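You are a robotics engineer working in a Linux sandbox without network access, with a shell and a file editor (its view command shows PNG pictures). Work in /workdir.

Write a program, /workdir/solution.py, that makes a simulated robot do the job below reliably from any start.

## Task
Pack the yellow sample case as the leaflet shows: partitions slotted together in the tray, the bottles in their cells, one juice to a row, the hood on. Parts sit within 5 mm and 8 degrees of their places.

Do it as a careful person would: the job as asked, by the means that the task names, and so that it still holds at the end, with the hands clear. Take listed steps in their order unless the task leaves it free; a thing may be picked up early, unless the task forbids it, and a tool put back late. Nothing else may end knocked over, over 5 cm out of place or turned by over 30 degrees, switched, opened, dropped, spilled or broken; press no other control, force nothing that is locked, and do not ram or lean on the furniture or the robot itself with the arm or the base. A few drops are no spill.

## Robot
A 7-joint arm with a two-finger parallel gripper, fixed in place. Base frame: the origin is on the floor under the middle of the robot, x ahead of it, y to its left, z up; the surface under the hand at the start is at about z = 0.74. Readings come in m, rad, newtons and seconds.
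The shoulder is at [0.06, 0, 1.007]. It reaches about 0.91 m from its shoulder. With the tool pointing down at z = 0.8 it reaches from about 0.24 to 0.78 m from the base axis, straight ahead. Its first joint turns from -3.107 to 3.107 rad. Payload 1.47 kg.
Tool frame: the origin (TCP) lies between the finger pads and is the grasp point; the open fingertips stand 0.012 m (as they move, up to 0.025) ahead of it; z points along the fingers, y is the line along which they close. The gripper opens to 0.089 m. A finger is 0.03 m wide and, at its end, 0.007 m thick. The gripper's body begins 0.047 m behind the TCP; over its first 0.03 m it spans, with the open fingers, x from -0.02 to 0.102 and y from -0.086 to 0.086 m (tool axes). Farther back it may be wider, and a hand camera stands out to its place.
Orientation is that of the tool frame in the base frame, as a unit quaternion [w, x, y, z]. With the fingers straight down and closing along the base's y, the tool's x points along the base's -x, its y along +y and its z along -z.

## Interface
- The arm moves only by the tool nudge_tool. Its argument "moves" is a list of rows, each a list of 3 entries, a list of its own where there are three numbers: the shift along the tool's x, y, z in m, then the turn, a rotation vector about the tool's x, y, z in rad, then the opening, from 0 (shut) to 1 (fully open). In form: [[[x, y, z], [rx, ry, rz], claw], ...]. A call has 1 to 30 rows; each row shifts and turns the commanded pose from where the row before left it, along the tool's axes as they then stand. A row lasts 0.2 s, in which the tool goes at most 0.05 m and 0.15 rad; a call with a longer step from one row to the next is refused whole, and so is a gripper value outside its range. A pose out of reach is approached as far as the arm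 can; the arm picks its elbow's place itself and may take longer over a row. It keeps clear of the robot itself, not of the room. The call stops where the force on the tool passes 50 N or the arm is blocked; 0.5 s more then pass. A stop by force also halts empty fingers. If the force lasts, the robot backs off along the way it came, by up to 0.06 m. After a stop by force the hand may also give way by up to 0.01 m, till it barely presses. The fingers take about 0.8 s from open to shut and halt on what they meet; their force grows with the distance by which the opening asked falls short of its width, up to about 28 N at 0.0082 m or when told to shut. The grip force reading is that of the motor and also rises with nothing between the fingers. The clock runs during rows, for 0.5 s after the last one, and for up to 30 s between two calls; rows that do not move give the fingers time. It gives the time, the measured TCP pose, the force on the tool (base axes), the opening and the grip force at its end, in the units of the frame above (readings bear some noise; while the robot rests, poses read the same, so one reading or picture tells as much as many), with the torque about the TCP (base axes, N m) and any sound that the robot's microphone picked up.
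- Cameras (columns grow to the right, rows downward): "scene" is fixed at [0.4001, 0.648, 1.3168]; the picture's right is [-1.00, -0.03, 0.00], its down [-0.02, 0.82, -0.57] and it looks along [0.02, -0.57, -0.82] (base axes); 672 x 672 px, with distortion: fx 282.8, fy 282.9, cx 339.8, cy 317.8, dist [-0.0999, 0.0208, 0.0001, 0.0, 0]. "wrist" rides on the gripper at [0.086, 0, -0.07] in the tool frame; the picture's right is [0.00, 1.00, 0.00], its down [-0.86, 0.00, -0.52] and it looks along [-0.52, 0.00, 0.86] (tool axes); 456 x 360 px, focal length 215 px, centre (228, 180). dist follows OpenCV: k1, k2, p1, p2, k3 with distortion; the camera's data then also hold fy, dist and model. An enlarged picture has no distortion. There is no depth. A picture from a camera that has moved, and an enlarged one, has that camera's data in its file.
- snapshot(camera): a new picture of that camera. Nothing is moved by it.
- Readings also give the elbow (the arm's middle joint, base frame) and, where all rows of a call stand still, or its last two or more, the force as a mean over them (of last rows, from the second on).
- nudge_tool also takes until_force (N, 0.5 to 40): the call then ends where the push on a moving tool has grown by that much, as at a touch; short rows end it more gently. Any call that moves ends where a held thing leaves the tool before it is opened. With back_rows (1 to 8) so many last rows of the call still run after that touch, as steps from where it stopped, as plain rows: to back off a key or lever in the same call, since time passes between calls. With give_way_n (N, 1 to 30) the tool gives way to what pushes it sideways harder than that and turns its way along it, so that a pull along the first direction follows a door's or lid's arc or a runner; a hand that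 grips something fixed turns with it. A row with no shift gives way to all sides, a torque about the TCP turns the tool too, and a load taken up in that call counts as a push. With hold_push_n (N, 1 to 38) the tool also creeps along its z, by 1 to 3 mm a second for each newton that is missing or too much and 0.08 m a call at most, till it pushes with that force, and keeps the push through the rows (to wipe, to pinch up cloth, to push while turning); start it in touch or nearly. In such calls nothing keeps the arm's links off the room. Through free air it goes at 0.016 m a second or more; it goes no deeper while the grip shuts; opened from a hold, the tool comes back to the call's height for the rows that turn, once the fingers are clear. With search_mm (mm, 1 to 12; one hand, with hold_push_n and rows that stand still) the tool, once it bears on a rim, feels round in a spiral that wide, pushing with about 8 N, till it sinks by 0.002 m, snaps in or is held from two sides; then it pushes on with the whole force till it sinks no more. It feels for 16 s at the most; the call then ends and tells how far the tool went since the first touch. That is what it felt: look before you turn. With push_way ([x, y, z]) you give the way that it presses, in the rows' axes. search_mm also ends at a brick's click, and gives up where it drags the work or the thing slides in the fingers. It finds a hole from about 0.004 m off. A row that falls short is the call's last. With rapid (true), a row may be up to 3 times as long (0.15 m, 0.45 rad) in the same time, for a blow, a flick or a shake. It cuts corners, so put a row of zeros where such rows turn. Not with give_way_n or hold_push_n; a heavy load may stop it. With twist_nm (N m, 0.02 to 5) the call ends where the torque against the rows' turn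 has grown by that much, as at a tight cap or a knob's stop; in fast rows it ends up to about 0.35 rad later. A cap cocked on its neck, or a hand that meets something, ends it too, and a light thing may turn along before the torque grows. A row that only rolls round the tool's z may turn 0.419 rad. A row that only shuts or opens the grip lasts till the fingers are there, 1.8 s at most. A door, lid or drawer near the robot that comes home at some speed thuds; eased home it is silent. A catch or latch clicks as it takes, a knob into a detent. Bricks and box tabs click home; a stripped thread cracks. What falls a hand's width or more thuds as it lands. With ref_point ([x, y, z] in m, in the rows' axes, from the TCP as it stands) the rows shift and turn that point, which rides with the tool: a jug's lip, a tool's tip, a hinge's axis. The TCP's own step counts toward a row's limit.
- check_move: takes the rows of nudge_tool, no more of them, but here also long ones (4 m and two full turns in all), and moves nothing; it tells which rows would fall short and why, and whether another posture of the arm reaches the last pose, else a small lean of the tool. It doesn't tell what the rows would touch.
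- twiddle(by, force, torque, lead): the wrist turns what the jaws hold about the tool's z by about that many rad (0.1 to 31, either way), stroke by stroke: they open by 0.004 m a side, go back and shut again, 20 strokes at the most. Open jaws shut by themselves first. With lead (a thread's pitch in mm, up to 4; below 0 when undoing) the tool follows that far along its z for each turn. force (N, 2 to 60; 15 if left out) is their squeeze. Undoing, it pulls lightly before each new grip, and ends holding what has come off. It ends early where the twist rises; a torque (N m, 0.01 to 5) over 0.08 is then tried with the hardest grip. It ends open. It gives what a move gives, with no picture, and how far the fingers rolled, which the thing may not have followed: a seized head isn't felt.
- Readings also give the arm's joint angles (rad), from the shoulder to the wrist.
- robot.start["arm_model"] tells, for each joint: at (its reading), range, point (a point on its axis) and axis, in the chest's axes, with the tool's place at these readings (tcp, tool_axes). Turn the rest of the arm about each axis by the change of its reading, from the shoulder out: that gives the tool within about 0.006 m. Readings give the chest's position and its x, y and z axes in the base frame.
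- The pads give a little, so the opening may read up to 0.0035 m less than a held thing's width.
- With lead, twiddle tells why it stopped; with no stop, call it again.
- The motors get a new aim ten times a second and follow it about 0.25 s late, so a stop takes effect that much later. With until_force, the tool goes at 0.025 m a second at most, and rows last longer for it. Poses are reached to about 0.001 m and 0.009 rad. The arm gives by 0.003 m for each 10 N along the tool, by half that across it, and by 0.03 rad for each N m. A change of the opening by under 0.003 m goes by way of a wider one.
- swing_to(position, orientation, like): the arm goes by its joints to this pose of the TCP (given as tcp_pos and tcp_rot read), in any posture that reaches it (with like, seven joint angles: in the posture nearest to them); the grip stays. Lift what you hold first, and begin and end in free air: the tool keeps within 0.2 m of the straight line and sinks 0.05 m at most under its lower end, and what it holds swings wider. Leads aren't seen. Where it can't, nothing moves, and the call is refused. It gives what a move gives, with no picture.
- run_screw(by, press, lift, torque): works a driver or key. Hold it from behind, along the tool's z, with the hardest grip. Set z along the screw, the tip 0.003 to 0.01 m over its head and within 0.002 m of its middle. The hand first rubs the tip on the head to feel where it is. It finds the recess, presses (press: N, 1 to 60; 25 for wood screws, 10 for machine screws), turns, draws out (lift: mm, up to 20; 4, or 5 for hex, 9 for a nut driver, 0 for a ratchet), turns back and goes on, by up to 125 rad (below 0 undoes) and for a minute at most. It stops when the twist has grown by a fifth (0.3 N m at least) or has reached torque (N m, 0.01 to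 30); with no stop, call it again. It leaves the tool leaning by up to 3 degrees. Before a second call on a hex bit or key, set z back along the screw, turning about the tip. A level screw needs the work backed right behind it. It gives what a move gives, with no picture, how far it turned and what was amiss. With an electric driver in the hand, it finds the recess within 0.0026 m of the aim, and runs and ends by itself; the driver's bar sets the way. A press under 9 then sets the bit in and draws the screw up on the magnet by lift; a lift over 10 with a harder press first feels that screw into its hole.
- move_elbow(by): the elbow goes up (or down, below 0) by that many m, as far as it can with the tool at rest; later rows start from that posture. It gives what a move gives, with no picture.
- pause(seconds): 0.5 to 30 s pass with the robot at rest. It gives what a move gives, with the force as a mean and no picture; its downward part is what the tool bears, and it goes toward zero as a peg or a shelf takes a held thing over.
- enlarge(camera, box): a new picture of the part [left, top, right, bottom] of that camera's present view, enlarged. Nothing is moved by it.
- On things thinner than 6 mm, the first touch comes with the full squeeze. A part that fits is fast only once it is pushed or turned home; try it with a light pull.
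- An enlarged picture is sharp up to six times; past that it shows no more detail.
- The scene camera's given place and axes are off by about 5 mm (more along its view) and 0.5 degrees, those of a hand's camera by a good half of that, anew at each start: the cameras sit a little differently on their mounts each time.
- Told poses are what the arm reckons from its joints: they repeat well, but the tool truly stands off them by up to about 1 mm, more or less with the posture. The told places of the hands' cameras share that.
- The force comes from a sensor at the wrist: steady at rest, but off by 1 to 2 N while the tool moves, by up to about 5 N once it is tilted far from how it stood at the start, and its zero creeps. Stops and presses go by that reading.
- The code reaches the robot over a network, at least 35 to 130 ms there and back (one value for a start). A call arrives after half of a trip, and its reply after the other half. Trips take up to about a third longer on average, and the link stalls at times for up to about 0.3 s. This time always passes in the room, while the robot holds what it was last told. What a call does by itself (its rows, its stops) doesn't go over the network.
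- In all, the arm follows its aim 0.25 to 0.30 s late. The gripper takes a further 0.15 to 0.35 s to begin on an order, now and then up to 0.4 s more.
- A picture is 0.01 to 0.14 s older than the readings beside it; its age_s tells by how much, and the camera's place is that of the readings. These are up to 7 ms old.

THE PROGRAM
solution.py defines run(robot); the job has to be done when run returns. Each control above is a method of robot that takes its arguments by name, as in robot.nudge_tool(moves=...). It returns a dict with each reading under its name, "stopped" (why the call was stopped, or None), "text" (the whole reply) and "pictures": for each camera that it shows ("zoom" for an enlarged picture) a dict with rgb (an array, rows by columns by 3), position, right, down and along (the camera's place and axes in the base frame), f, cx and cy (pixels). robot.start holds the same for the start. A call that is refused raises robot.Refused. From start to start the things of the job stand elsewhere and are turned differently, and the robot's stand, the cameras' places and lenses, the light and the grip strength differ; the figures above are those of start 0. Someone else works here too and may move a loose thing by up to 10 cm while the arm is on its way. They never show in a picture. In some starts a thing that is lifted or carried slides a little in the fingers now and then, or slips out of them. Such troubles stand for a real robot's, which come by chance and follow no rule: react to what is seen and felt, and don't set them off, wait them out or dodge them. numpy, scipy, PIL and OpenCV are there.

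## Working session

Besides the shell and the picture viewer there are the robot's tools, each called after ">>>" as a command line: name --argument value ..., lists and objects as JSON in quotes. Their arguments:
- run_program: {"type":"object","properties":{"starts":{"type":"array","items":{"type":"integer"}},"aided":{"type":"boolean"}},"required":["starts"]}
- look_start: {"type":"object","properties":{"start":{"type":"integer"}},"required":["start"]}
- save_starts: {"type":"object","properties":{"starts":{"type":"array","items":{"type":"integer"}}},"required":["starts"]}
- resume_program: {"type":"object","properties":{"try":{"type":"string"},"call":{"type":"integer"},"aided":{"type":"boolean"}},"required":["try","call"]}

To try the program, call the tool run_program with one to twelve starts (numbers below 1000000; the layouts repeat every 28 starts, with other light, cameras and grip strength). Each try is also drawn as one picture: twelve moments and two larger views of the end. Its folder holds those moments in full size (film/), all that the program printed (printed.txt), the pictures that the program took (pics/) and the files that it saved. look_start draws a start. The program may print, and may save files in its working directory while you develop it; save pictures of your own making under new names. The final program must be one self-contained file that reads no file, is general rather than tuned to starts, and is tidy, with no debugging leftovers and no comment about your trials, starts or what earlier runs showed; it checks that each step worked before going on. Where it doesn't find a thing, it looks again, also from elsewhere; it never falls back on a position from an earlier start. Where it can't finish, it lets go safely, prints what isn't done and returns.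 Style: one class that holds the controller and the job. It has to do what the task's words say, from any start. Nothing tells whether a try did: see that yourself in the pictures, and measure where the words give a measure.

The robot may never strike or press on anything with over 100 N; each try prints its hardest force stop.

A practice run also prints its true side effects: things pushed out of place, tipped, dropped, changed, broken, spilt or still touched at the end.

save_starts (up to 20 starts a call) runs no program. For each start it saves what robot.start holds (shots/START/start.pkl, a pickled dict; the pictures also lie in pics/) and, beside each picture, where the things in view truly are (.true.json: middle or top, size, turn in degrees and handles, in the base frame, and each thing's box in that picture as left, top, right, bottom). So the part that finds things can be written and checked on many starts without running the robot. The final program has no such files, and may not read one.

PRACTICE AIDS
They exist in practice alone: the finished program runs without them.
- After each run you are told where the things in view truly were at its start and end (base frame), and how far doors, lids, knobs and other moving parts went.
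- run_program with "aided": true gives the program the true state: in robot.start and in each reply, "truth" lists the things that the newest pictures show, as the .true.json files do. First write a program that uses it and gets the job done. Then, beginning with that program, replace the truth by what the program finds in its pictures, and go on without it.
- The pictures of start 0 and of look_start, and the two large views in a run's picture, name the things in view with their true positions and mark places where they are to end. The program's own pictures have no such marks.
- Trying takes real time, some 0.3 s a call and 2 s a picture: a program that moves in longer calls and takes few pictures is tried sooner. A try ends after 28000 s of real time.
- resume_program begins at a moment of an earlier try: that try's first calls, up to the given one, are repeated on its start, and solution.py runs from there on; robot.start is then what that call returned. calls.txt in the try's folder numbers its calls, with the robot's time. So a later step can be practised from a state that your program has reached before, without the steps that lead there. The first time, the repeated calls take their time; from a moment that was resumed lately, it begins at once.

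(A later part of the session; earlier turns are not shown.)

>>> resume_program --try "046_start343" --call 638 --aided true

```text
start 343: the program ran to its end; ended at 2167 s after 710 calls; force stops 0; side effects: none; picture: runs/047_start343/film.png
truly, at the start (base frame, m): shelf tray middle [0.31, 0.333, 0.765], turned 129.0 degrees; long partition middle [0.12, 0.633, 0.786], turned -60.0 degrees; short partition middle [0.038, 0.585, 0.786], turned -60.0 degrees; short partition middle [0.079, 0.609, 0.786], turned -60.0 degrees; orange juice bottle middle [0.151, 0.721, 0.796], turned -142.0 degrees; orange juice bottle middle [0.162, 0.512, 0.796], turned -41.0 degrees; orange juice bottle middle [0.085, 0.474, 0.796], turned 124.0 degrees; apple juice bottle middle [0.309, 0.517, 0.796], turned 103.0 degrees; apple juice bottle middle [0.63, 0.378, 0.796], turned 45.0 degrees; apple juice bottle middle [0.386, 0.435, 0.796], turned 23.0 degrees; case hood middle [0.53, 0.203, 0.805], turned 92.0 degrees
truly, at the end (base frame, m): shelf tray middle [0.31, 0.333, 0.765], turned 129.0 degrees; long partition middle [0.311, 0.332, 0.783], turned 129.0 degrees; short partition middle [0.245, 0.488, 0.741], turned -144.0 degrees; short partition middle [0.296, 0.351, 0.783], turned -141.0 degrees; orange juice bottle middle [0.151, 0.721, 0.796], turned -142.0 degrees; orange juice bottle middle [0.717, 0.125, 0.796], turned -109.0 degrees; orange juice bottle middle [0.085, 0.474, 0.796], turned 124.0 degrees; apple juice bottle middle [0.518, 0.42, 0.796], turned 81.0 degrees; apple juice bottle middle [0.63, 0.378, 0.796], turned 45.0 degrees; apple juice bottle middle [0.386, 0.435, 0.796], turned 23.0 degrees; case hood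 middle [0.53, 0.203, 0.805], turned 92.0 degrees
sq 1.2 skim 1.2 x32 touch 752.3 [-0.6  0.2  3.1] 80.0/4.8 80.0/4.7 80.0/3.7 80.0/4.2 80.0/4.3 80.0/3.5 80.0/4.4 80.0/4.4 80.0/4.7
sq 1.2 skim 1.8 x32 touch 753.4 [1.3 0.1 2.7] 79.6/1.2 79.6/1.7 78.8/0.1 78.8/0.1 78.8/0.2 78.8/0.1 78.8/0.1 78.8/0.0 79.6/1.9
sq 1.2 RuntimeError('the arm fell short of a pose')
sq 2.0 skim 1.2 x0 touch 752.6 [-0.6 -0.1  3.4] 80.0/6.1 80.0/6.6 80.0/5.9 80.0/6.5 80.0/6.0 80.0/5.9 80.0/6.4 80.0/6.0 80.0/6.1
sq 2.0 RuntimeError('the arm fell short of a pose')
sq 2.0 skim 2.6 x32 touch 753.6 [0.9 0.6 2.7] 78.8/1.6 78.8/2.0 77.5/0.1 77.5/0.0 77.5/0.1 77.5/0.1 77.5/0.0 77.5/0.2 78.0/0.3
sq 3.0 RuntimeError('the arm fell short of a pose')
sq 3.0 RuntimeError('the arm fell short of a pose')
sq 3.0 skim 2.6 x32 touch 753.0 [ 1.1 -0.6  3.4] 80.0/8.2 80.0/8.4 80.0/8.0 80.0/7.7 77.2/0.0! 77.2/0.0 77.2/0.1 77.2/0.1 78.8/1.8
sq 1.2 skim 1.2 x0 touch 752.4 [ 0.3 -2.   6.1] 80.0/4.1 80.0/3.5 80.0/3.6 80.0/3.7 80.0/3.7 80.0/3.5 80.0/3.5 80.0/4.4 80.0/3.7
sq 1.2 skim 1.8 x32 touch 753.0 [1.2 0.3 2.5] 80.0/3.3 80.0/4.1 80.0/4.1 80.0/3.9 80.0/3.4 80.0/3.2 80.0/4.2 80.0/3.4 80.0/3.9
sq 1.2 skim 2.6 x-16 touch 752.3 [-0.9  0.4  3. ] 80.0/4.3 80.0/4.7 80.0/4.5 80.0/4.7 80.0/4.3 77.5/0.1! 78.8/0.0 78.8/0.0 78.8/0.1
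sq 2.0 skim 1.2 x32 touch 753.2 [ 0.6 -1.7  4. ] 79.6/3.9 79.6/3.3 79.6/3.1 79.6/3.9 79.6/3.4 79.6/2.8 79.6/3.6 79.6/3.9 80.0/3.7
sq 2.0 skim 1.8 x32 touch 752.4 [ 0.5 -2.4  6.3] 80.0/6.0 80.0/5.9 80.0/5.4 80.0/6.0 80.0/6.0 80.0/6.4 80.0/6.0 80.0/5.9 80.0/6.1
sq 2.0 skim 2.6 x32 touch 752.8 [ 1.1 -0.4  2.8] 80.0/3.9 80.0/3.9 80.0/3.4 80.0/3.5 80.0/3.9 80.0/4.4 80.0/4.1 80.0/3.9 80.0/4.3
sq 3.0 skim 1.2 x32 touch 752.4 [-0.5  0.4  4.9] 80.4/8.3 80.4/8.2 80.4/8.0 80.4/7.8 80.4/8.0 80.4/8.4 80.4/7.1 80.4/7.9 80.4/7.9
sq 3.0 skim 1.8 x32 touch 752.5 [-1.1  0.   5.5] 80.4/7.9 80.4/7.7 80.4/8.6 80.4/7.1 80.4/7.6 80.4/7.8 80.4/8.0 80.4/7.8 80.4/7.3
sq 3.0 RuntimeError('the arm fell short of a pose')
```

```bash
cd /workdir && grep -B3 -A1 "out of\|limit" runs/047_start343/log.txt | grep -v "^  f\|^--" | cut -c1-200 | head -30; echo; grep -v "^  f" runs/046_start330/log.txt | cut -c1-200 | sed -n 5,60p
```

```text
   grasp long partition slant 8 roll 0.60 stretch 0.634 w 2.9 F 24.6 z 821.4 [ 0.1 -0.3  0. ] q [-0.2  1.1  0.4  0.8 -0.3  1.1 -0.5]
NOTE test drop long partition [145.9 632.4 994. ]
TROUBLE t74 test drop ['put_in']
SURVEY e1 [12, 13, 14, 15, 16, 17] y87 y92 y94 b92 g59 g0 g57 g3 g56 g12 o81 o42 o77 o31 o73 o31 S66 table 398 45.3
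   tray [206, 588, 765] t0 h-127; holde [52, 704, 752] t0 h-54; long  [115, 673, 756] t99 h95; orang [451, 480, 796] t0 h-115; orang [380, 616, 796] t0 h-62; orang [174, 752, 796] t0 h-171; apple [398
PACK long partition t98
NOTE stray e2 long partition [114, 672, 761] t83 h92 ERR [ 1.  -0.9  1.6] yaw 0.0 tilt 82.6/84 f13
NOTE ease e3 long partition t126
   grasp orange bottle 3 slant 12 roll 0.00 stretch 0.634 w 27.6 F 28.0 z 854.9 [-0.8 -0.5  0.2] q [-0.1  1.1  0.2  0.8 -0.2  1.1  0.1]
NOTE set_down orange bottle 3 [371.5 291.1 740. ] tilt 0 slant 12
   t160 ['stopped in row 10: the force on the tool changed b'] [370.  290.6 859.1] [-0.6 -0.6  0.3]
NOTE stray e4 long partition [114, 672, 761] t83 h92 ERR [ 0.9 -1.1  1.8] yaw 0.0 tilt 82.7/84 f15
NOTE ease e5 long partition t184
TROUBLE t184 there is no room to work in ['fetch', 'ease', 'ease', 'make_room', 'move_bottle_from']
SURVEY e6 [25, 26, 27, 28, 29, 30] y91 y84 y91 b95 g60 g11 g59 g11 g56 g11 o78 o30 o73 o31 o68 o31 S59 table 398 45.3
   tray [205, 586, 765] t0 h-126; holde [52, 704, 752] t0 h-54; long  [116, 673, 757] t84 h87; orang [442, 484, 796] t0 h2; orang [377, 614, 796] t0 h79; orang [374, 290, 796] t0 h-139; apple [398, 53
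PACK long partition t217
NOTE stray e7 long partition [114, 672, 761] t83 h-88 ERR [-0.9  0.9  1.6] yaw 0.0 tilt 82.9/84 f16
NOTE ease e8 long partition t244
NOTE drag long partition [ -0. -60.   0.] slant 13
   t263 ['stopped in row 7: the force on the tool changed by'] [117.3 667.2 787. ] [-0.2  0.   0.4]
TROUBLE t267 the arm fell short of a pose ['fetch', 'ease', 'ease', 'drag', 'drag', 'follow']
SURVEY e9 [34, 35, 36, 37, 38, 39] y88 y84 y94 b91 g61 g12 g59 g14 g56 g12 o79 o30 o76 o30 o73 o1 S58 table 398 45.3
   tray [205, 586, 765] t0 h-127; holde [52, 704, 752] t0 h-54; long  [117, 668, 761] t92 h-87; orang [372, 290, 796] t0 h15; orang [450, 484, 796] t0 h-131; orang [380, 616, 796] t0 h107; apple [398,
PACK long partition t296
NOTE stray e10 long partition [114, 671, 761] t83 h-88 ERR [-0.3  0.5  1.6] yaw 0.0 tilt 82.8/84 f17
NOTE ease e11 long partition t324
NOTE drag long partition [ -0. -60.   0.] slant 13
   t340 ['stopped in row 6: the force on the tool changed by'] [116.9 701.7 793.5] [-0.2  0.3  0.8]
TROUBLE t345 the arm fell short of a pose ['fetch', 'ease', 'ease', 'drag', 'drag', 'follow']
SURVEY e12 [43, 44, 45, 46, 47, 48] y90 y93 y90 b89 g61 g20 g60 g20 g58 g16 o85 o33 o81 o33 o71 o33 S57 table 398 45.3
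   tray [205, 586, 765] t0 h-127; holde [52, 704, 752] t0 h-54; long  [114, 671, 762] t103 h-88; orang [450, 484, 796] t0 h114; orang [381, 616, 796] t0 h177; orang [374, 292, 796] t0 h3; apple [398, 
PACK long partition t372
NOTE stray e13 long partition [114, 670, 761] t83 h91 ERR [ 0.6 -0.4  1.8] yaw 0.0 tilt 82.9/84 f18
NOTE ease e14 long partition t400
NOTE drag long partition [ -0. -60.   0.] slant 13
   t417 ['stopped in row 6: the force on the tool changed by'] [117.5 666.3 786.4] [-0.2  0.4  0.8]
TROUBLE t421 the arm fell short of a pose ['fetch', 'ease', 'ease', 'drag', 'drag', 'follow']
SURVEY e15 [52, 53, 54, 55, 56, 57] y92 y89 y92 b99 g60 g0 g59 g11 g57 g13 o84 o33 o80 o33 o77 o1 S45 table 398 45.3
   tray [205, 586, 765] t0 h-127; holde [69, 692, 752] t0 h-116; long  [119, 715, 810] t77 h121; orang [375, 289, 796] t0 h-152; orang [449, 485, 796] t0 h43; orang [383, 617, 796] t0 h128; apple [399
PACK long partition t450
NOTE stray e16 long partition [114, 670, 761] t83 h-89 ERR [-0.2  0.5  1.9] yaw 0.0 tilt 82.7/84 f19
NOTE ease e17 long partition t477
NOTE drag long partition [ -0. -60.   0.] slant 13
   t492 ['stopped in row 6: the force on the tool changed by'] [117.1 701.6 793.4] [-0.3  0.4  1.1]
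TROUBLE t497 the arm fell short of a pose ['fetch', 'ease', 'ease', 'drag', 'drag', 'follow']
SURVEY e18 [61, 62, 63, 64, 65, 66] y90 y85 y93 b93 g59 g13 g58 g14 g56 g13 o87 o30 o79 o32 o73 o33 S33 table 398 45.3
   tray [205, 586, 765] t0 h-126; holde [76, 686, 752] t0 h-114; long  [127, 606, 816] t119 h133; orang [449, 485, 796] t0 h-24; orang [379, 615, 796] t0 h-86; orang [369, 292, 796] t0 h-165; apple [4
PACK long partition t524
NOTE stray e19 long partition [114, 669, 761] t82 h91 ERR [ 0.4 -0.3  1.2] yaw 0.0 tilt 82.3/83 f20
NOTE ease e20 long partition t550
NOTE drag long partition [ 55.4 -23.    0. ] slant 13
   t572 ['stopped in row 6: the force on the tool changed by'] [117.8 700.7 793.1] [0.5 0.2 0.9]
TROUBLE t577 the arm fell short of a pose ['fetch', 'ease', 'ease', 'drag', 'drag', 'follow']
SURVEY e21 [70, 71, 72, 73, 74, 75] y87 y88 y89 b98 g62 g20 g60 g20 g57 g15 o92 o36 o82 o36 o74 o36 S59 table 398 45.4
   tray [205, 585, 765] t0 h-126; holde [87, 695, 752] t0 h-125; long  [27, 663, 820] t72 h-39; orang [450, 482, 796] t0 h121; orang [379, 616, 796] t0 h21; orang [369, 292, 796] t0 h100; apple [400, 
```

```bash
cd /workdir && ls && wc -l src/*.py && cat mk.sh && cat src/a_geometry.py
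```

```text
dev
final.py
log.txt
mk.sh
old
ov.py
pics
runs
shots
solution.py
src
start0
tab.py
  183 src/a_geometry.py
  164 src/b_helpers.py
  233 src/c_arm.py
  465 src/d_eyes.py
  484 src/e_job.py
   99 src/z_debug.py
 1628 total
#!/bin/sh
# usage: mk.sh [final | "python list of parts to drop on purpose"]
cd /workdir; cat src/a_*.py src/b_*.py src/c_*.py src/d_*.py src/e_*.py > final.py
if [ "$1" = final ]; then cp final.py solution.py; else cat final.py src/z_debug.py > solution.py; echo "SCENARIO = ${1:-[]}" >> solution.py; fi
python -c "import solution"
"""Pack the sample case: partitions, two rows of bottles, hood.

The parts are found in pictures of the hand camera by fitting models of their shapes. Right before a part
goes in, it is measured in the fingers, in the same picture as the tray. Lengths are in metres unless a
name or a remark says mm; poses are 4 x 4 matrices in the base frame.
"""
from contextlib import ExitStack, contextmanager, suppress
from functools import lru_cache
from itertools import islice, product
from types import SimpleNamespace as Rec

import cv2
import numpy as np
from scipy.ndimage import gaussian_filter1d
from scipy.spatial import ConvexHull, cKDTree
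from scipy.spatial.transform import Rotation

MM = 0.001
DEG = np.pi / 180
UP = np.array([0.0, 0.0, 1.0])
SHOULDER = np.array([0.06, 0.0, 1.007])
TABLE = 0.74
PRESSING = 0.024  # the opening at which the fingertips sit astride a lying bottle
inv = np.linalg.inv
norm = np.linalg.norm


def unit(v):
    return v / norm(v, axis=-1, keepdims=True)


def pose(place=(0, 0, 0), turn=(0, 0, 0)):
    T = np.eye(4)
    T[:3, :3] = Rotation.from_rotvec(turn).as_matrix()
    T[:3, 3] = place
    return T


def turn_of(T):
    return Rotation.from_matrix(T[:3, :3]).as_rotvec()


def apply(T, points):
    return points @ T[:3, :3].T + T[:3, 3]


def heading(T):
    return np.arctan2(T[1, 0], T[0, 0])


def tilt(T):
    return np.arccos(np.clip(T[2, 2], -1, 1))


def slant(tool):
    return np.pi - tilt(tool)


def raised(T, by):
    return pose(by * UP) @ T


def solid(corners, skin):
    """A convex body: its corners, the planes that bound it and points spread over its surface."""
    corners = np.array(corners, float) * MM
    planes = np.unique(ConvexHull(corners).equations.round(7), axis=0)
    return Rec(corners=corners, planes=planes, skin=np.array(skin, float) * MM)


def box(xs, ys, zs):
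    grid = product(*(np.linspace(a, b, int(abs(b - a) / 8) + 2) for a, b in (xs, ys, zs)))
    skin = [p for p in grid if p[0] in xs or p[1] in ys or p[2] in zs]
    return solid(list(product(xs, ys, zs)), skin)


def circle(z, radius, count):
    return [(radius * np.cos(a), radius * np.sin(a), z) for a in np.arange(count) * 2 * np.pi / count]


def cone(z0, r0, z1, r1):
    levels = np.linspace((z0, r0), (z1, r1), int((z1 - z0) / 8) + 2)
    return solid(circle(z0, r0, 24) + circle(z1, r1, 24), [p for z, r in levels for p in circle(z, r, 14)])


def loop(points):
    return list(zip(points, points[1:] + points[:1]))


def rectangle(xs, ys, z):
    return loop([(xs[0], ys[0], z), (xs[1], ys[0], z), (xs[1], ys[1], z), (xs[0], ys[1], z)])


def box_edges(xs, ys, zs):
    posts = [((x, y, zs[0]), (x, y, zs[1])) for x in xs for y in ys]
    return rectangle(xs, ys, zs[0]) + rectangle(xs, ys, zs[1]) + posts


def shape(solids, edges=(), flanks=()):
    """A model: solids, edges that show in a picture, and round flanks (z0, r0, z1, r1); given in mm."""
    skin = np.vstack([s.skin for s in solids])
    return Rec(solids=solids, skin=skin, middle=(skin.min(0) + skin.max(0)) / 2,
               edges=np.array(edges, float).reshape(-1, 2, 3) * MM, flanks=np.array(flanks, float) * MM)


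def card_shape(profile, spans):
    """A partition, 3 mm thick, from its outline (x, z) and the boxes (xs, zs) that fill it."""
    edges = [e for y in (-1.5, 1.5) for e in loop([(x, y, z) for x, z in profile])]
    edges += [((x, -1.5, z), (x, 1.5, z)) for x, z in profile]
    return shape([box(xs, (-1.5, 1.5), zs) for xs, zs in spans], edges)


def mirrored(half):
    return half + [(-x, z) for x, z in reversed(half)]


def tray_shape():
    solids = [box((-79, 79), (-50, 50), (0, 3))]
    edges = box_edges((-78.9, 78.9), (-49.9, 49.9), (0.5, 49.9))
    rim = []
    for s in (1, -1):
        solids += [box((-79, 79), (47 * s, 50 * s), (0, 50)), box((76 * s, 79 * s), (-47, 47), (0, 50))]
        solids += [box((70.5 * s, 76 * s), ys, (0, 50)) for ys in ((-47, -2.2), (2.2, 47))]
        half = [(70.3, -46.6), (70.3, -2.2), (75.8, -2.2), (75.8, 2.2), (70.3, 2.2), (70.3, 46.6)]
        rim += [(x * s, y * s, 49.9) for x, y in half]
    return shape(solids, edges + loop(rim))


def bottle_shape():
    flanks = [(3, 21, 72.5, 21), (72.5, 21, 93, 11.5), (98.5, 14, 111.7, 14)]
    rings = [(2.5, 20.7), (18, 21), (63.8, 21), (72.5, 21), (111.7, 13.8)]
    return shape([cone(0, 21, 72.5, 21), cone(72.5, 21, 95, 11), cone(95, 14, 112, 14)],
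                 [e for z, r in rings for e in loop(circle(z, r, 48))], flanks)


def hood_shape():
    solids = [box((-83.5, 83.5), (-54, 54), (98.5, 101.5)), box((-44, 44), (-3, 3), (101.5, 131))]
    for s in (1, -1):
        solids += [box((-83.5, 83.5), (51 * s, 54 * s), (0, 101.5)), box((80.5 * s, 83.5 * s), (-54, 54), (0, 101.5))]
    handle = rectangle((-44, 44), (-3, 3), 131) + [((x, y, 101.5), (x, y, 131)) for x in (-44, 44) for y in (-3, 3)]
    mouth = rectangle((-80.5, 80.5), (-51, 51), 0.2)
    return shape(solids, box_edges((-83.4, 83.4), (-53.9, 53.9), (0.5, 101.4)) + handle + mouth)


def leaflet_shape():
    """The leaflet leans back from its foot, which runs along y."""
    face = [(134 * t, y, 265 * t) for t in np.linspace(0, 1, 26) for y in np.linspace(-210, 210, 36)]
    return shape([solid([(x, y, z) for x, z in ((0, 0), (134, 265), (193, 0)) for y in (-210, 210)], face)])


def fingertips(opening):
    """How far the fingertips stand ahead of the tool's origin."""
    return 0.0255 - 0.013 * (opening / 0.089) ** 2


@lru_cache
def hand_shape(opening):
    """Palm, knuckles and fingers in the tool frame, a little larger than they are."""
    gap, tip = opening / MM / 2, fingertips(opening) / MM
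    solids = [box((-22, 30), (-60, 60), (-110, -47))]
    for s in (1, -1):
        solids += [box((-16, 16), (gap * s, (gap + 8) * s), (0, tip)),
                   box((-17, 17), (gap * s, (gap + 16) * s), (-30, 0)),
                   box((-20, 20), (gap * s, (gap + 44) * s), (-80, -30))]
    return shape(solids)


# Each model stands on its origin, with x along its length.
TRAY = tray_shape()
BOTTLE = bottle_shape()
LABEL_AND_CAP = np.array([p for z in (20, 30, 40, 50, 60, 101, 106, 110) for p in circle(z, 15 - z / 20, 9)]) * MM
LYING = pose((-56 * MM, 0, 21 * MM), (0, np.pi / 2, 0))  # a bottle on its side, cap along x
LONG = card_shape(
    mirrored([(71.6, 0), (74.6, 3), (74.6, 80), (29, 80), (25.7, 76.5), (25.7, 40), (21.3, 40), (21.3, 76.5), (18, 80)]),
    [((-74.6, 74.6), (0, 40)), ((-74.6, -25.7), (40, 80)), ((-21.3, 21.3), (40, 80)), ((25.7, 74.6), (40, 80))])
SHORT = card_shape(mirrored([(2.2, 40), (2.2, 3.5), (5.5, 0), (45.8, 0), (45.8, 80)]),
                   [((-45.8, 45.8), (40, 80)), ((-45.8, -2.2), (0, 40)), ((2.2, 45.8), (0, 40))])
FLAT = pose((-40 * MM, 0, 1.5 * MM), (0, 0, np.pi / 2)) @ pose(turn=(np.pi / 2, 0, 0))  # a partition, top along x
HOOD = hood_shape()
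TOPPLED = pose((0, 51 * MM, 54 * MM), (np.pi / 2, 0, 0))  # the hood on a long side
HOLDER = shape([box((-40, 40), (-62, 62), (0, 24))], box_edges((-40, 40), (-62, 62), (0.5, 24)))
LEAFLET = leaflet_shape()
HALF_TURNS = np.eye(4), pose(turn=(0, 0, np.pi))
WRIST = shape([box((20, 104), (-40, 40), (-110, -47)), box((-48, 48), (-55, 55), (-300, -77))])  # with the camera
```

```bash
cd /workdir && cat src/b_helpers.py src/c_arm.py
```

```text
def ray_hits(solids, eye, points, shrink=0.0):
    """Whether the stretch from the eye to each point passes through one of the solids."""
    hit = np.zeros(len(points), bool)
    for body in solids:
        outside = body.planes[:, :3] @ eye + body.planes[:, 3] + shrink
        rate = (points - eye) @ body.planes[:, :3].T + 1e-12
        at = -outside / rate
        hit |= np.where(rate < 0, at, 0).max(1, initial=0) < np.where(rate > 0, at, 1).min(1, initial=1)
    return hit


def gap_to(solids, points):
    """How far the nearest of the points is from the solids, at least; below 0 inside."""
    return min((points @ s.planes[:, :3].T + s.planes[:, 3]).max(1).min() for s in solids)


def outline(model, eye):
    """The model's edges, with the lines along which its round flanks turn away from the eye."""
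    edges = [model.edges]
    for z0, r0, z1, r1 in model.flanks:
        cosine = (r0 + (r1 - r0) * (eye[2] - z0) / (z1 - z0)) / max(norm(eye[:2]), 1e-6)
        if abs(cosine) < 0.95:
            for a in np.arctan2(eye[1], eye[0]) + np.arccos(cosine) * np.array([1, -1]):
                edges.append([[(r * np.cos(a), r * np.sin(a), z) for z, r in ((z0, r0), (z1, r1))]])
    return np.concatenate(edges)


def pixels(view, points):
    """Where points in the camera's frame show in the picture."""
    return view.f * points[..., :2] / np.maximum(points[..., 2:], 1e-3) + view.centre


def sample(image, at):
    at = np.ascontiguousarray(at, np.float32)
    return cv2.remap(image, at, None, cv2.INTER_LINEAR, borderMode=cv2.BORDER_CONSTANT)


def shadow(view, model, T, margin=1):
    """The pixels that a model covers at a pose."""
    mask = np.zeros(view.rgb.shape[:2], np.uint8)
    for body in model.solids:
        corners = pixels(view, apply(inv(view.camera) @ T, body.corners))
        cv2.fillConvexPoly(mask, cv2.convexHull(np.clip(corners, -2e4, 2e4).round().astype(np.int32)), 1)
    return cv2.dilate(mask, np.ones((2 * margin + 1,) * 2)) > 0


def colour_classes(rgb):
    """How surely each pixel of a white-balanced picture is of each colour of the job, from 0 to 1."""
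    hue, sat, value = cv2.split(cv2.cvtColor(rgb / 255, cv2.COLOR_RGB2HSV))

    def over(x, edge, width):
        return np.clip((x - edge) / width + 0.5, 0, 1)

    lit = over(value, 0.09, 0.06)
    warm = over(hue, 8, 6) * over(-hue, -37, 3)
    return {'yellow': lit * over(hue, 36.5, 3) * over(-hue, -62, 6) * over(sat, 0.42, 0.1),
            'green': lit * over(hue, 68, 10) * over(-hue, -150, 10) * over(sat, 0.28, 0.1),
            'orange': lit * warm * np.maximum(over(-hue, -26.5, 3) * over(sat, 0.45, 0.1), over(sat, 0.76, 0.1)),
            'brown': lit * warm * over(hue, 25.5, 3) * over(sat, 0.31, 0.08) * over(-sat, -0.82, 0.1)}


def climb(score, guesses, spread, random, brood, rounds=4):
    """Random search: keep the best guesses and try ever closer round them. Gives the best and its score."""
    for _ in range(rounds):
        best = guesses[np.argsort(-score(guesses))[:30]]
        spread = spread * 0.45
        guesses = np.vstack([best, best[random.integers(len(best), size=brood)]
                             + spread * random.normal(size=(brood, len(spread)))])
    scores = score(guesses)
    return guesses[scores.argmax()], scores.max()


def best_of(rated):
    """The best of some pairs of a score and a pose."""
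    return max(rated, key=lambda pair: pair[0])


def freedom(x=0.0, y=0.0, z=0.0, rx=0.0, ry=0.0, rz=0.0):
    """How uncertain a pose is along and about its axes; given in mm and degrees."""
    return np.r_[np.array([x, y, z]) * MM, np.array([rx, ry, rz]) * DEG]


def hand(place, yaw, lean=0.0):
    """A downward tool pose with the camera on the side `yaw`; the fingers point out that way by `lean`."""
    return pose(place, (0, 0, yaw)) @ pose(turn=(np.pi, 0, 0)) @ pose(turn=(0, lean, 0))


def hold(pad, lean, width, depth=12, cost=0.0, yaw=0):
    """A way to grip: the tool's pose in the part's frame, with the pads bearing at `pad`; given in mm and degrees."""
    T = hand(np.array(pad) * MM, yaw * DEG, lean * DEG) @ pose((0, 0, -depth * MM))
    return Rec(T=T, width=width * MM, cost=cost)


def edge_hold(x, side):
    """A lying partition between the very fingertips, by its top and bottom edge."""
    T = pose((x * MM, 0, 40 * MM), (side * np.pi / 2, 0, 0)) @ pose((0, 0, -fingertips(0.088)))
    return Rec(T=T, width=80 * MM, cost=abs(x) / 200)


def press(place, turn, rolled):
    """The tool's pose with its fingertips on top of a lying part; given in mm and degrees."""
    return pose(np.array(place) * MM, np.array(turn) * DEG) @ pose((0, 0, -fingertips(PRESSING)), (0, 0, rolled * DEG))


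def turned_about(point, turn):
    """A turn about a point; given in mm and degrees."""
    point = np.array(point) * MM
    return pose(point, np.array(turn) * DEG) @ pose(-point)


@contextmanager
def supposed(part, T):
    """Plan as if a part were at another pose."""
    before, part.T = part.T, T
    try:
        yield
    finally:
        part.T = before


def upright(T):
    return pose(T[:3, 3], (0, 0, heading(T)))


def bearing(place):
    return np.arctan2(place[1] - SHOULDER[1], place[0] - SHOULDER[0])


def wrist_of(T):
    """Where the wrist is for a tool pose, from the shoulder."""
    return T[:3, 3] - 0.247 * T[:3, 2] - SHOULDER


def stretch(T):
    """How far upper arm and forearm have to span for a tool pose; they can span 0.649."""
    wrist = wrist_of(T)
    along = wrist @ T[:3, 2]
    return np.hypot(norm(wrist - along * T[:3, 2]) - 0.076, along)


def polar(T):
    """A tool pose as radius, bearing, height, slant to the left and inward, and roll: 0 with the camera outside."""
    turn = bearing(T[:3, 3])
    R = pose(turn=(0, 0, -turn)) @ T @ pose(turn=(np.pi, 0, 0))
    slant = np.cross(UP, R[:3, 2]) / np.sinc(tilt(R) / np.pi)
    return np.r_[norm(T[:2, 3] - SHOULDER[:2]), turn, T[2, 3], slant[:2], heading(pose(turn=-slant) @ R)]


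def from_polar(radius, turn, height, left=0.0, inward=0.0, rolled=0.0):
    return (pose(SHOULDER * [1, 1, 0], (0, 0, turn)) @ pose((radius, 0, height), (left, inward, 0))
            @ hand((0, 0, 0), rolled))


def roll(T):
    return polar(T)[5]


def between(A, B, step):
    """Poses on the straight way from A to B, close enough to each other for one row."""
    shift, turn = B[:3, 3] - A[:3, 3], turn_of(B @ inv(A))
    count = int(max(norm(shift) / step, norm(turn) / min(0.12, 6 * step + 0.03)) + 0.999) or 1
    return [pose(A[:3, 3] + t * shift, t * turn) @ pose(-A[:3, 3]) @ A for t in np.arange(1, count + 1) / count]


class CasePacker:
    """Controller and job. A step that goes wrong raises RuntimeError; the job then looks afresh and goes on."""

    MOUNT = pose((0.0862, 0, -0.0704), (0, -31.1 * DEG, 0)) @ pose(turn=(0, 0, np.pi / 2))  # camera on the tool
    PAD = 12 * MM  # from the tool's origin to where the pads bear
    CARRY = 1.01  # tool height at which a held part passes over everything of the job
    ARC = (-0.4, 1.6)  # the bearings from the shoulder between which the table is searched
    SQUEEZE = 1.2 * MM  # by how much the fingers shut past the edges of a lying partition
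    SKIM = 1.8 * MM  # how far the fingertips back off from the table before that
    PATIENCE = 14  # how many steps may go wrong before the job is given up
    SPAN = 0.641  # the most that the arm is asked to stretch
    FAST, GENTLE, CREEP = 0.035, 0.012, 0.0015  # way per row: in free air, among things, into a fit

    def __init__(self, robot):
        self.robot = robot
        self.random = np.random.default_rng(0)
        self.mount = self.MOUNT.copy()
        self.gain = np.ones(3, np.float32)
        self.table_tone = None
        self.table = np.eye(4)  # on its front edge, with x across the table
        self.leaflet = Rec(shape=LEAFLET, T=None)
        self.overview = []
        self.mishaps = 0  # in a row
        self.claw = 1.0
        self.held = self.grip = self.grip_width = self.empty_width = None
        self.take_readings(robot.start)

        def part(name, model, tint, **more):
            return Rec(**{'name': name, 'shape': model, 'tint': tint, 'colour': tint, 'marks': model.skin, 'T': None,
                          'measured': False, 'packed': False, 'racked': False, 'rests': [], 'makeshifts': [],
                          'edge_holds': [], 'presses': [], 'tips': [], **more})

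        def card(name, model, slot, pads, seat, gates):
            end = model.skin[:, 0].max() / MM - 14
            rim = [(x * end, 0, z) for x, z in product((-1, 0, 1), (14, 40, 66)) if (x, z) != (0, 40)]
            return part(name, model, 'brown', racked=True, slot=pose((0, slot * MM, 6 * MM)), seat=seat, gates=gates,
                        holds=[hold((x, 0, 64), lean, 3, cost=abs(x - pads[0]) / 100)
                               for x in pads for lean in range(-16, 17, 2)],
                        makeshifts=[hold(pad, lean, 3) for pad in rim for lean in range(0, 360, 20)],
                        edge_holds=[edge_hold(x, side) for x in np.linspace(-end, end, 5) for side in (1, -1)],
                        presses=[press((x * end, 1.5, 40), (90, 0, 0), rolled)
                                 for x in (0, -0.6, 0.6) for rolled in range(0, 360, 90)],
                        tips=[Rec(angle=angle, axis=0, play=0.13 * np.sin(angle * DEG)) for angle in (12, 25)],
                        flips=[turned_about((0, 0, 40), (0, angle, 0)) for angle in (0, 90, 180, 270)],
                        free=freedom(4, 0.6, 4, 0.3, 3, 0.3))

        def bottle(name, colour, x, y):
            return part(name, BOTTLE, 'any', colour=colour, marks=LABEL_AND_CAP, rests=[np.eye(4), LYING],
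                        seat=pose((x * MM, y * MM, 3 * MM)), gates=(0.080, 0.047),
                        holds=[hold((0, 0, 103), lean, 28) for lean in range(-15, 46, 3)],
                        makeshifts=[hold((0, 0, z), lean, 42, 16, abs(z - 56) / 150)
                                    for z in (25, 56) for lean in range(-180, 180, 15)],
                        presses=[press((17, 0, z), (0, -90, 0), rolled) for z in (45, 20, 58) for rolled in (0, 180)],
                        flips=[turned_about((0, 0, 56), (0, angle, 0)) for angle in (0, 180)],
                        free=freedom(3, 0.7, 4, 1.5, 3))

        # tint: the colour along its edges; colour: the one by which it is searched, which shows at its marks;
        # rests: how it may be on the table; seat: its pose in the tray; gates: heights over the seat at which its
        # foot passes a rim; holds: grips with which it can go in; makeshifts, edge_holds: other grips;
        # presses: where to drag it by when it lies; free: how it can slide in the fingers.
        self.tray = part('tray', TRAY, 'yellow')
        self.holder = part('holder', HOLDER, 'brown', home=None)
        self.cards = [card('long partition', LONG, 48, (4, -18, 45), pose((0, 0, 3 * MM)), (0.047,))] + [
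            card(f'short partition {n}', SHORT, slot, (-24, 24), pose((x * MM, 0, 3 * MM), (0, 0, np.pi / 2)),
                 (0.080, 0.047)) for n, slot, x in ((1, 0, 23.5), (2, -48, -23.5))]
        self.bottles = [bottle(f'{juice} bottle {n}', colour, 47.6 * (n - 2), y) for juice, colour, y
                        in (('orange', 'orange', 24.25), ('apple', 'green', -24.25)) for n in (1, 2, 3)]
        self.hood = part(
            'hood', HOOD, 'yellow', rests=[np.eye(4), TOPPLED], seat=pose((0, 0, 18.5 * MM)), gates=(0.065, 0.0315),
            holds=[hold((0, 0, z), lean, 6, cost=(z - 118) / 20) for z in (118, 123) for lean in range(-16, 17, 2)],
            makeshifts=[hold((0, 0, 121), lean, 6) for lean in range(-60, 61, 15)]
            + [hold((x, y, 8), lean, 3, yaw=90) for x, y in product((-82, 82), (-15, 0, 15))
               for lean in range(135, 226, 15)],
            presses=[press((x, 54 * side, 50), (90 * side, 0, 0), rolled)
                     for x, side, rolled in product((0, -40, 40), (1, -1), range(0, 360, 90))],
            tips=[Rec(angle=angle, axis=123, play=0.03 * np.sin(angle * DEG)) for angle in (20, 28)],
            flips=[turned_about((0, 0, 51), (angle, 0, 0)) for angle in (0, 90, 180, 270)],
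            free=freedom(3, 0.6, 4, 0.5, 3, 0.5))
        self.steps = self.cards + self.bottles + [self.hood]

    def known(self):
        """The things whose places are known; what is held or packed goes with the hand or the tray."""
        for part in self.steps:
            if part.packed and self.tray.T is not None:
                part.T = self.tray.T @ part.seat
        return [p for p in [self.tray, self.holder] + self.steps if p.T is not None]

    def pile(self):
        """By how much the things on the table reach higher than the packed case would."""
        tops = [apply(p.T, p.shape.skin)[:, 2].max() for p in self.known() if p is not self.held]
        return max(max(tops, default=0) - TABLE - 0.15, 0)

    # ---------------------------------------------------------------- moving

    def take_readings(self, reply):
        w, x, y, z = reply['tcp_rot']
        self.tool = pose(reply['tcp_pos'], Rotation.from_quat([x, y, z, w]).as_rotvec())
        self.width = max(reply['grip_width'], 0.0)
        self.force = np.array(reply['ft_force'])
        if self.held:
            self.held.T = self.tool @ self.grip

    def rows(self, path):
        steps = [inv(A) @ B for A, B in zip([self.tool] + path, path)]
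        return [[D[:3, 3].round(6).tolist(), turn_of(D).round(6).tolist(), self.claw] for D in steps]

    def send(self, path, **limits):
        """One call to the arm. Tells whether it ran to its end."""
        reply = self.robot.nudge_tool(moves=self.rows(path), **limits)
        self.take_readings(reply)
        if self.held and (self.width < self.empty_width or 'left the tool' in (reply['stopped'] or '')):
            part, self.held = self.held, None
            part.T = None
            self.set_opening(self.width + 0.02)
            raise RuntimeError(f'the {part.name} slipped out of the fingers')
        return not reply['stopped']

    def follow(self, path, **limits):
        """Take the tool through the poses. Tells whether it got through without being stopped."""
        path = [P for A, B in zip([self.tool] + path, path) for P in between(A, B, 0.04)]
        for first in range(0, len(path), 30):
            chunk = path[first:first + 30]
            if not self.send(chunk, **limits):
                return False
            miss = inv(self.tool) @ chunk[-1]
            if norm(miss[:3, 3]) > 8 * MM or norm(turn_of(miss)) > 0.03:
                raise RuntimeError('the arm fell short of a pose')
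        return True

    def in_reach(self, T):
        """The pose, slanted outward about the held part's foot if the arm can't reach it as it is."""
        pivot = (T @ self.grip if self.held else T)[:3, 3]
        nudge = pose(pivot, 0.004 * unit(np.cross(pivot - SHOULDER, UP))) @ pose(-pivot)
        for _ in range(250):
            if stretch(T) <= self.SPAN:
                break
            T = nudge @ T
        return T

    def feel(self, T, step, force):
        """Go straight toward a pose until the push grows by that force. Tells whether the tool got there."""
        return self.follow([self.in_reach(P) for P in between(self.tool, T, step)], until_force=force)

    def line(self, T, step=FAST):
        if not self.follow([self.in_reach(P) for P in between(self.tool, T, step)]):
            raise RuntimeError('the arm met something on its way')

    def rise(self):
        """Get up over everything; empty fingers first draw back from what they were round."""
        if not self.held and self.tool[2, 3] < TABLE + 0.16:
            self.line(self.tool @ pose((0, 0, -0.05)), self.GENTLE)
        way_up = self.CARRY + self.pile() - self.tool[2, 3]
        if way_up > 0.01:
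            self.line(raised(self.tool, way_up), self.GENTLE if self.held else self.FAST)

    def route(self, T):
        """The way round the robot to over a pose; it draws in to pass before the leaflet."""
        start, end = polar(self.tool), polar(T)
        corners = np.array([start, start, end, end])
        corners[1:, 2] = np.maximum(corners[1:, 2], self.CARRY + self.pile())
        if abs(end[1] - start[1]) > 0.2:
            corners[1:3, 0] = np.minimum(corners[1:3, 0], 0.58)
        path = []
        for a, b in zip(corners, corners[1:]):
            d = b - a
            count = int(max(norm(d[:3] * [1, a[0], 1]) / self.FAST, (abs(d[5] + d[1]) + norm(d[3:5])) / 0.11) + 0.99)
            path += [self.in_reach(self.cleared(from_polar(*(a + d * (k + 1) / count)))) for k in range(count)]
        return path

    def cleared(self, T):
        """The pose, raised if the held part would hang down among the things on the table."""
        if not self.held:
            return T
        return raised(T, max(TABLE + 0.135 - apply(T @ self.grip, self.held.shape.skin)[:, 2].min(), 0))

    def travel(self, T):
        self.rise()
        if not self.follow(self.route(T)):
            raise RuntimeError('the arm met something on its way')

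    def joints_allow(self, T):
        """Whether the joints and the robot's own body let the tool get to a pose; in doubt only if it is slanted."""
        if slant(T) < 25 * DEG:
            return True
        path = self.route(T @ pose((0, 0, -0.06)))[::-4][::-1] + [T @ pose((0, 0, -0.06)), T]
        return 'every row is in reach' in self.robot.check_move(moves=self.rows(path))['text']

    def straighten_arm(self):
        """Bring the arm into its plain posture, high up and with the elbow on top."""
        self.rise()
        radius, turn, _, *angles = polar(self.tool)
        with suppress(RuntimeError):
            self.line(from_polar(min(radius, 0.45), turn, 1.12, *angles))
        T = from_polar(0.42, turn, 1.13)
        x, y, z, w = Rotation.from_matrix(T[:3, :3]).as_quat().tolist()
        with suppress(self.robot.Refused):
            self.take_readings(self.robot.swing_to(position=T[:3, 3].tolist(), orientation=[w, x, y, z],
                                                   like=[turn, -0.2, 0, 1.8, 0, 1.55, 0]))

    def go(self, T):
        """Get to a pose: straight if it is near, else over the top of everything."""
        D = inv(self.tool) @ T
        if norm(T[:2, 3] - self.tool[:2, 3]) > 0.07 or norm(turn_of(D)) > 0.3:
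            self.travel(T)
        self.line(T)

    def rest(self):
        """Let the arm settle. Gives the upward force on the tool."""
        self.send([self.tool] * 2)
        return self.force[2]

    def set_opening(self, width):
        self.claw = float(np.clip(width / 0.089, 0, 1))
        self.send([self.tool])

    def grasp(self, part, grip, width, askew):
        """Shut the fingers on a part that will then sit at `grip` in the tool's frame. Until it is lifted,
        it may stand askew between them by that angle."""
        edgewise = width > 0.05  # card buckles unless it is held lightly
        self.set_opening(width - self.SQUEEZE if edgewise else 0)
        self.rest()
        self.empty_width = width - 0.6 * self.SQUEEZE if edgewise else 0.45 * width
        if not self.empty_width + 0.4 * MM < self.width < width + 3 * MM + 0.035 * np.sin(askew):
            self.set_opening(self.width + 0.025)
            raise RuntimeError(f'the fingers missed the {part.name}')
        self.held, self.grip, self.grip_width = part, grip, width
        part.T = self.tool @ grip

    def release(self, play=0.010):
        self.held = None
        self.set_opening(self.width + play)
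```

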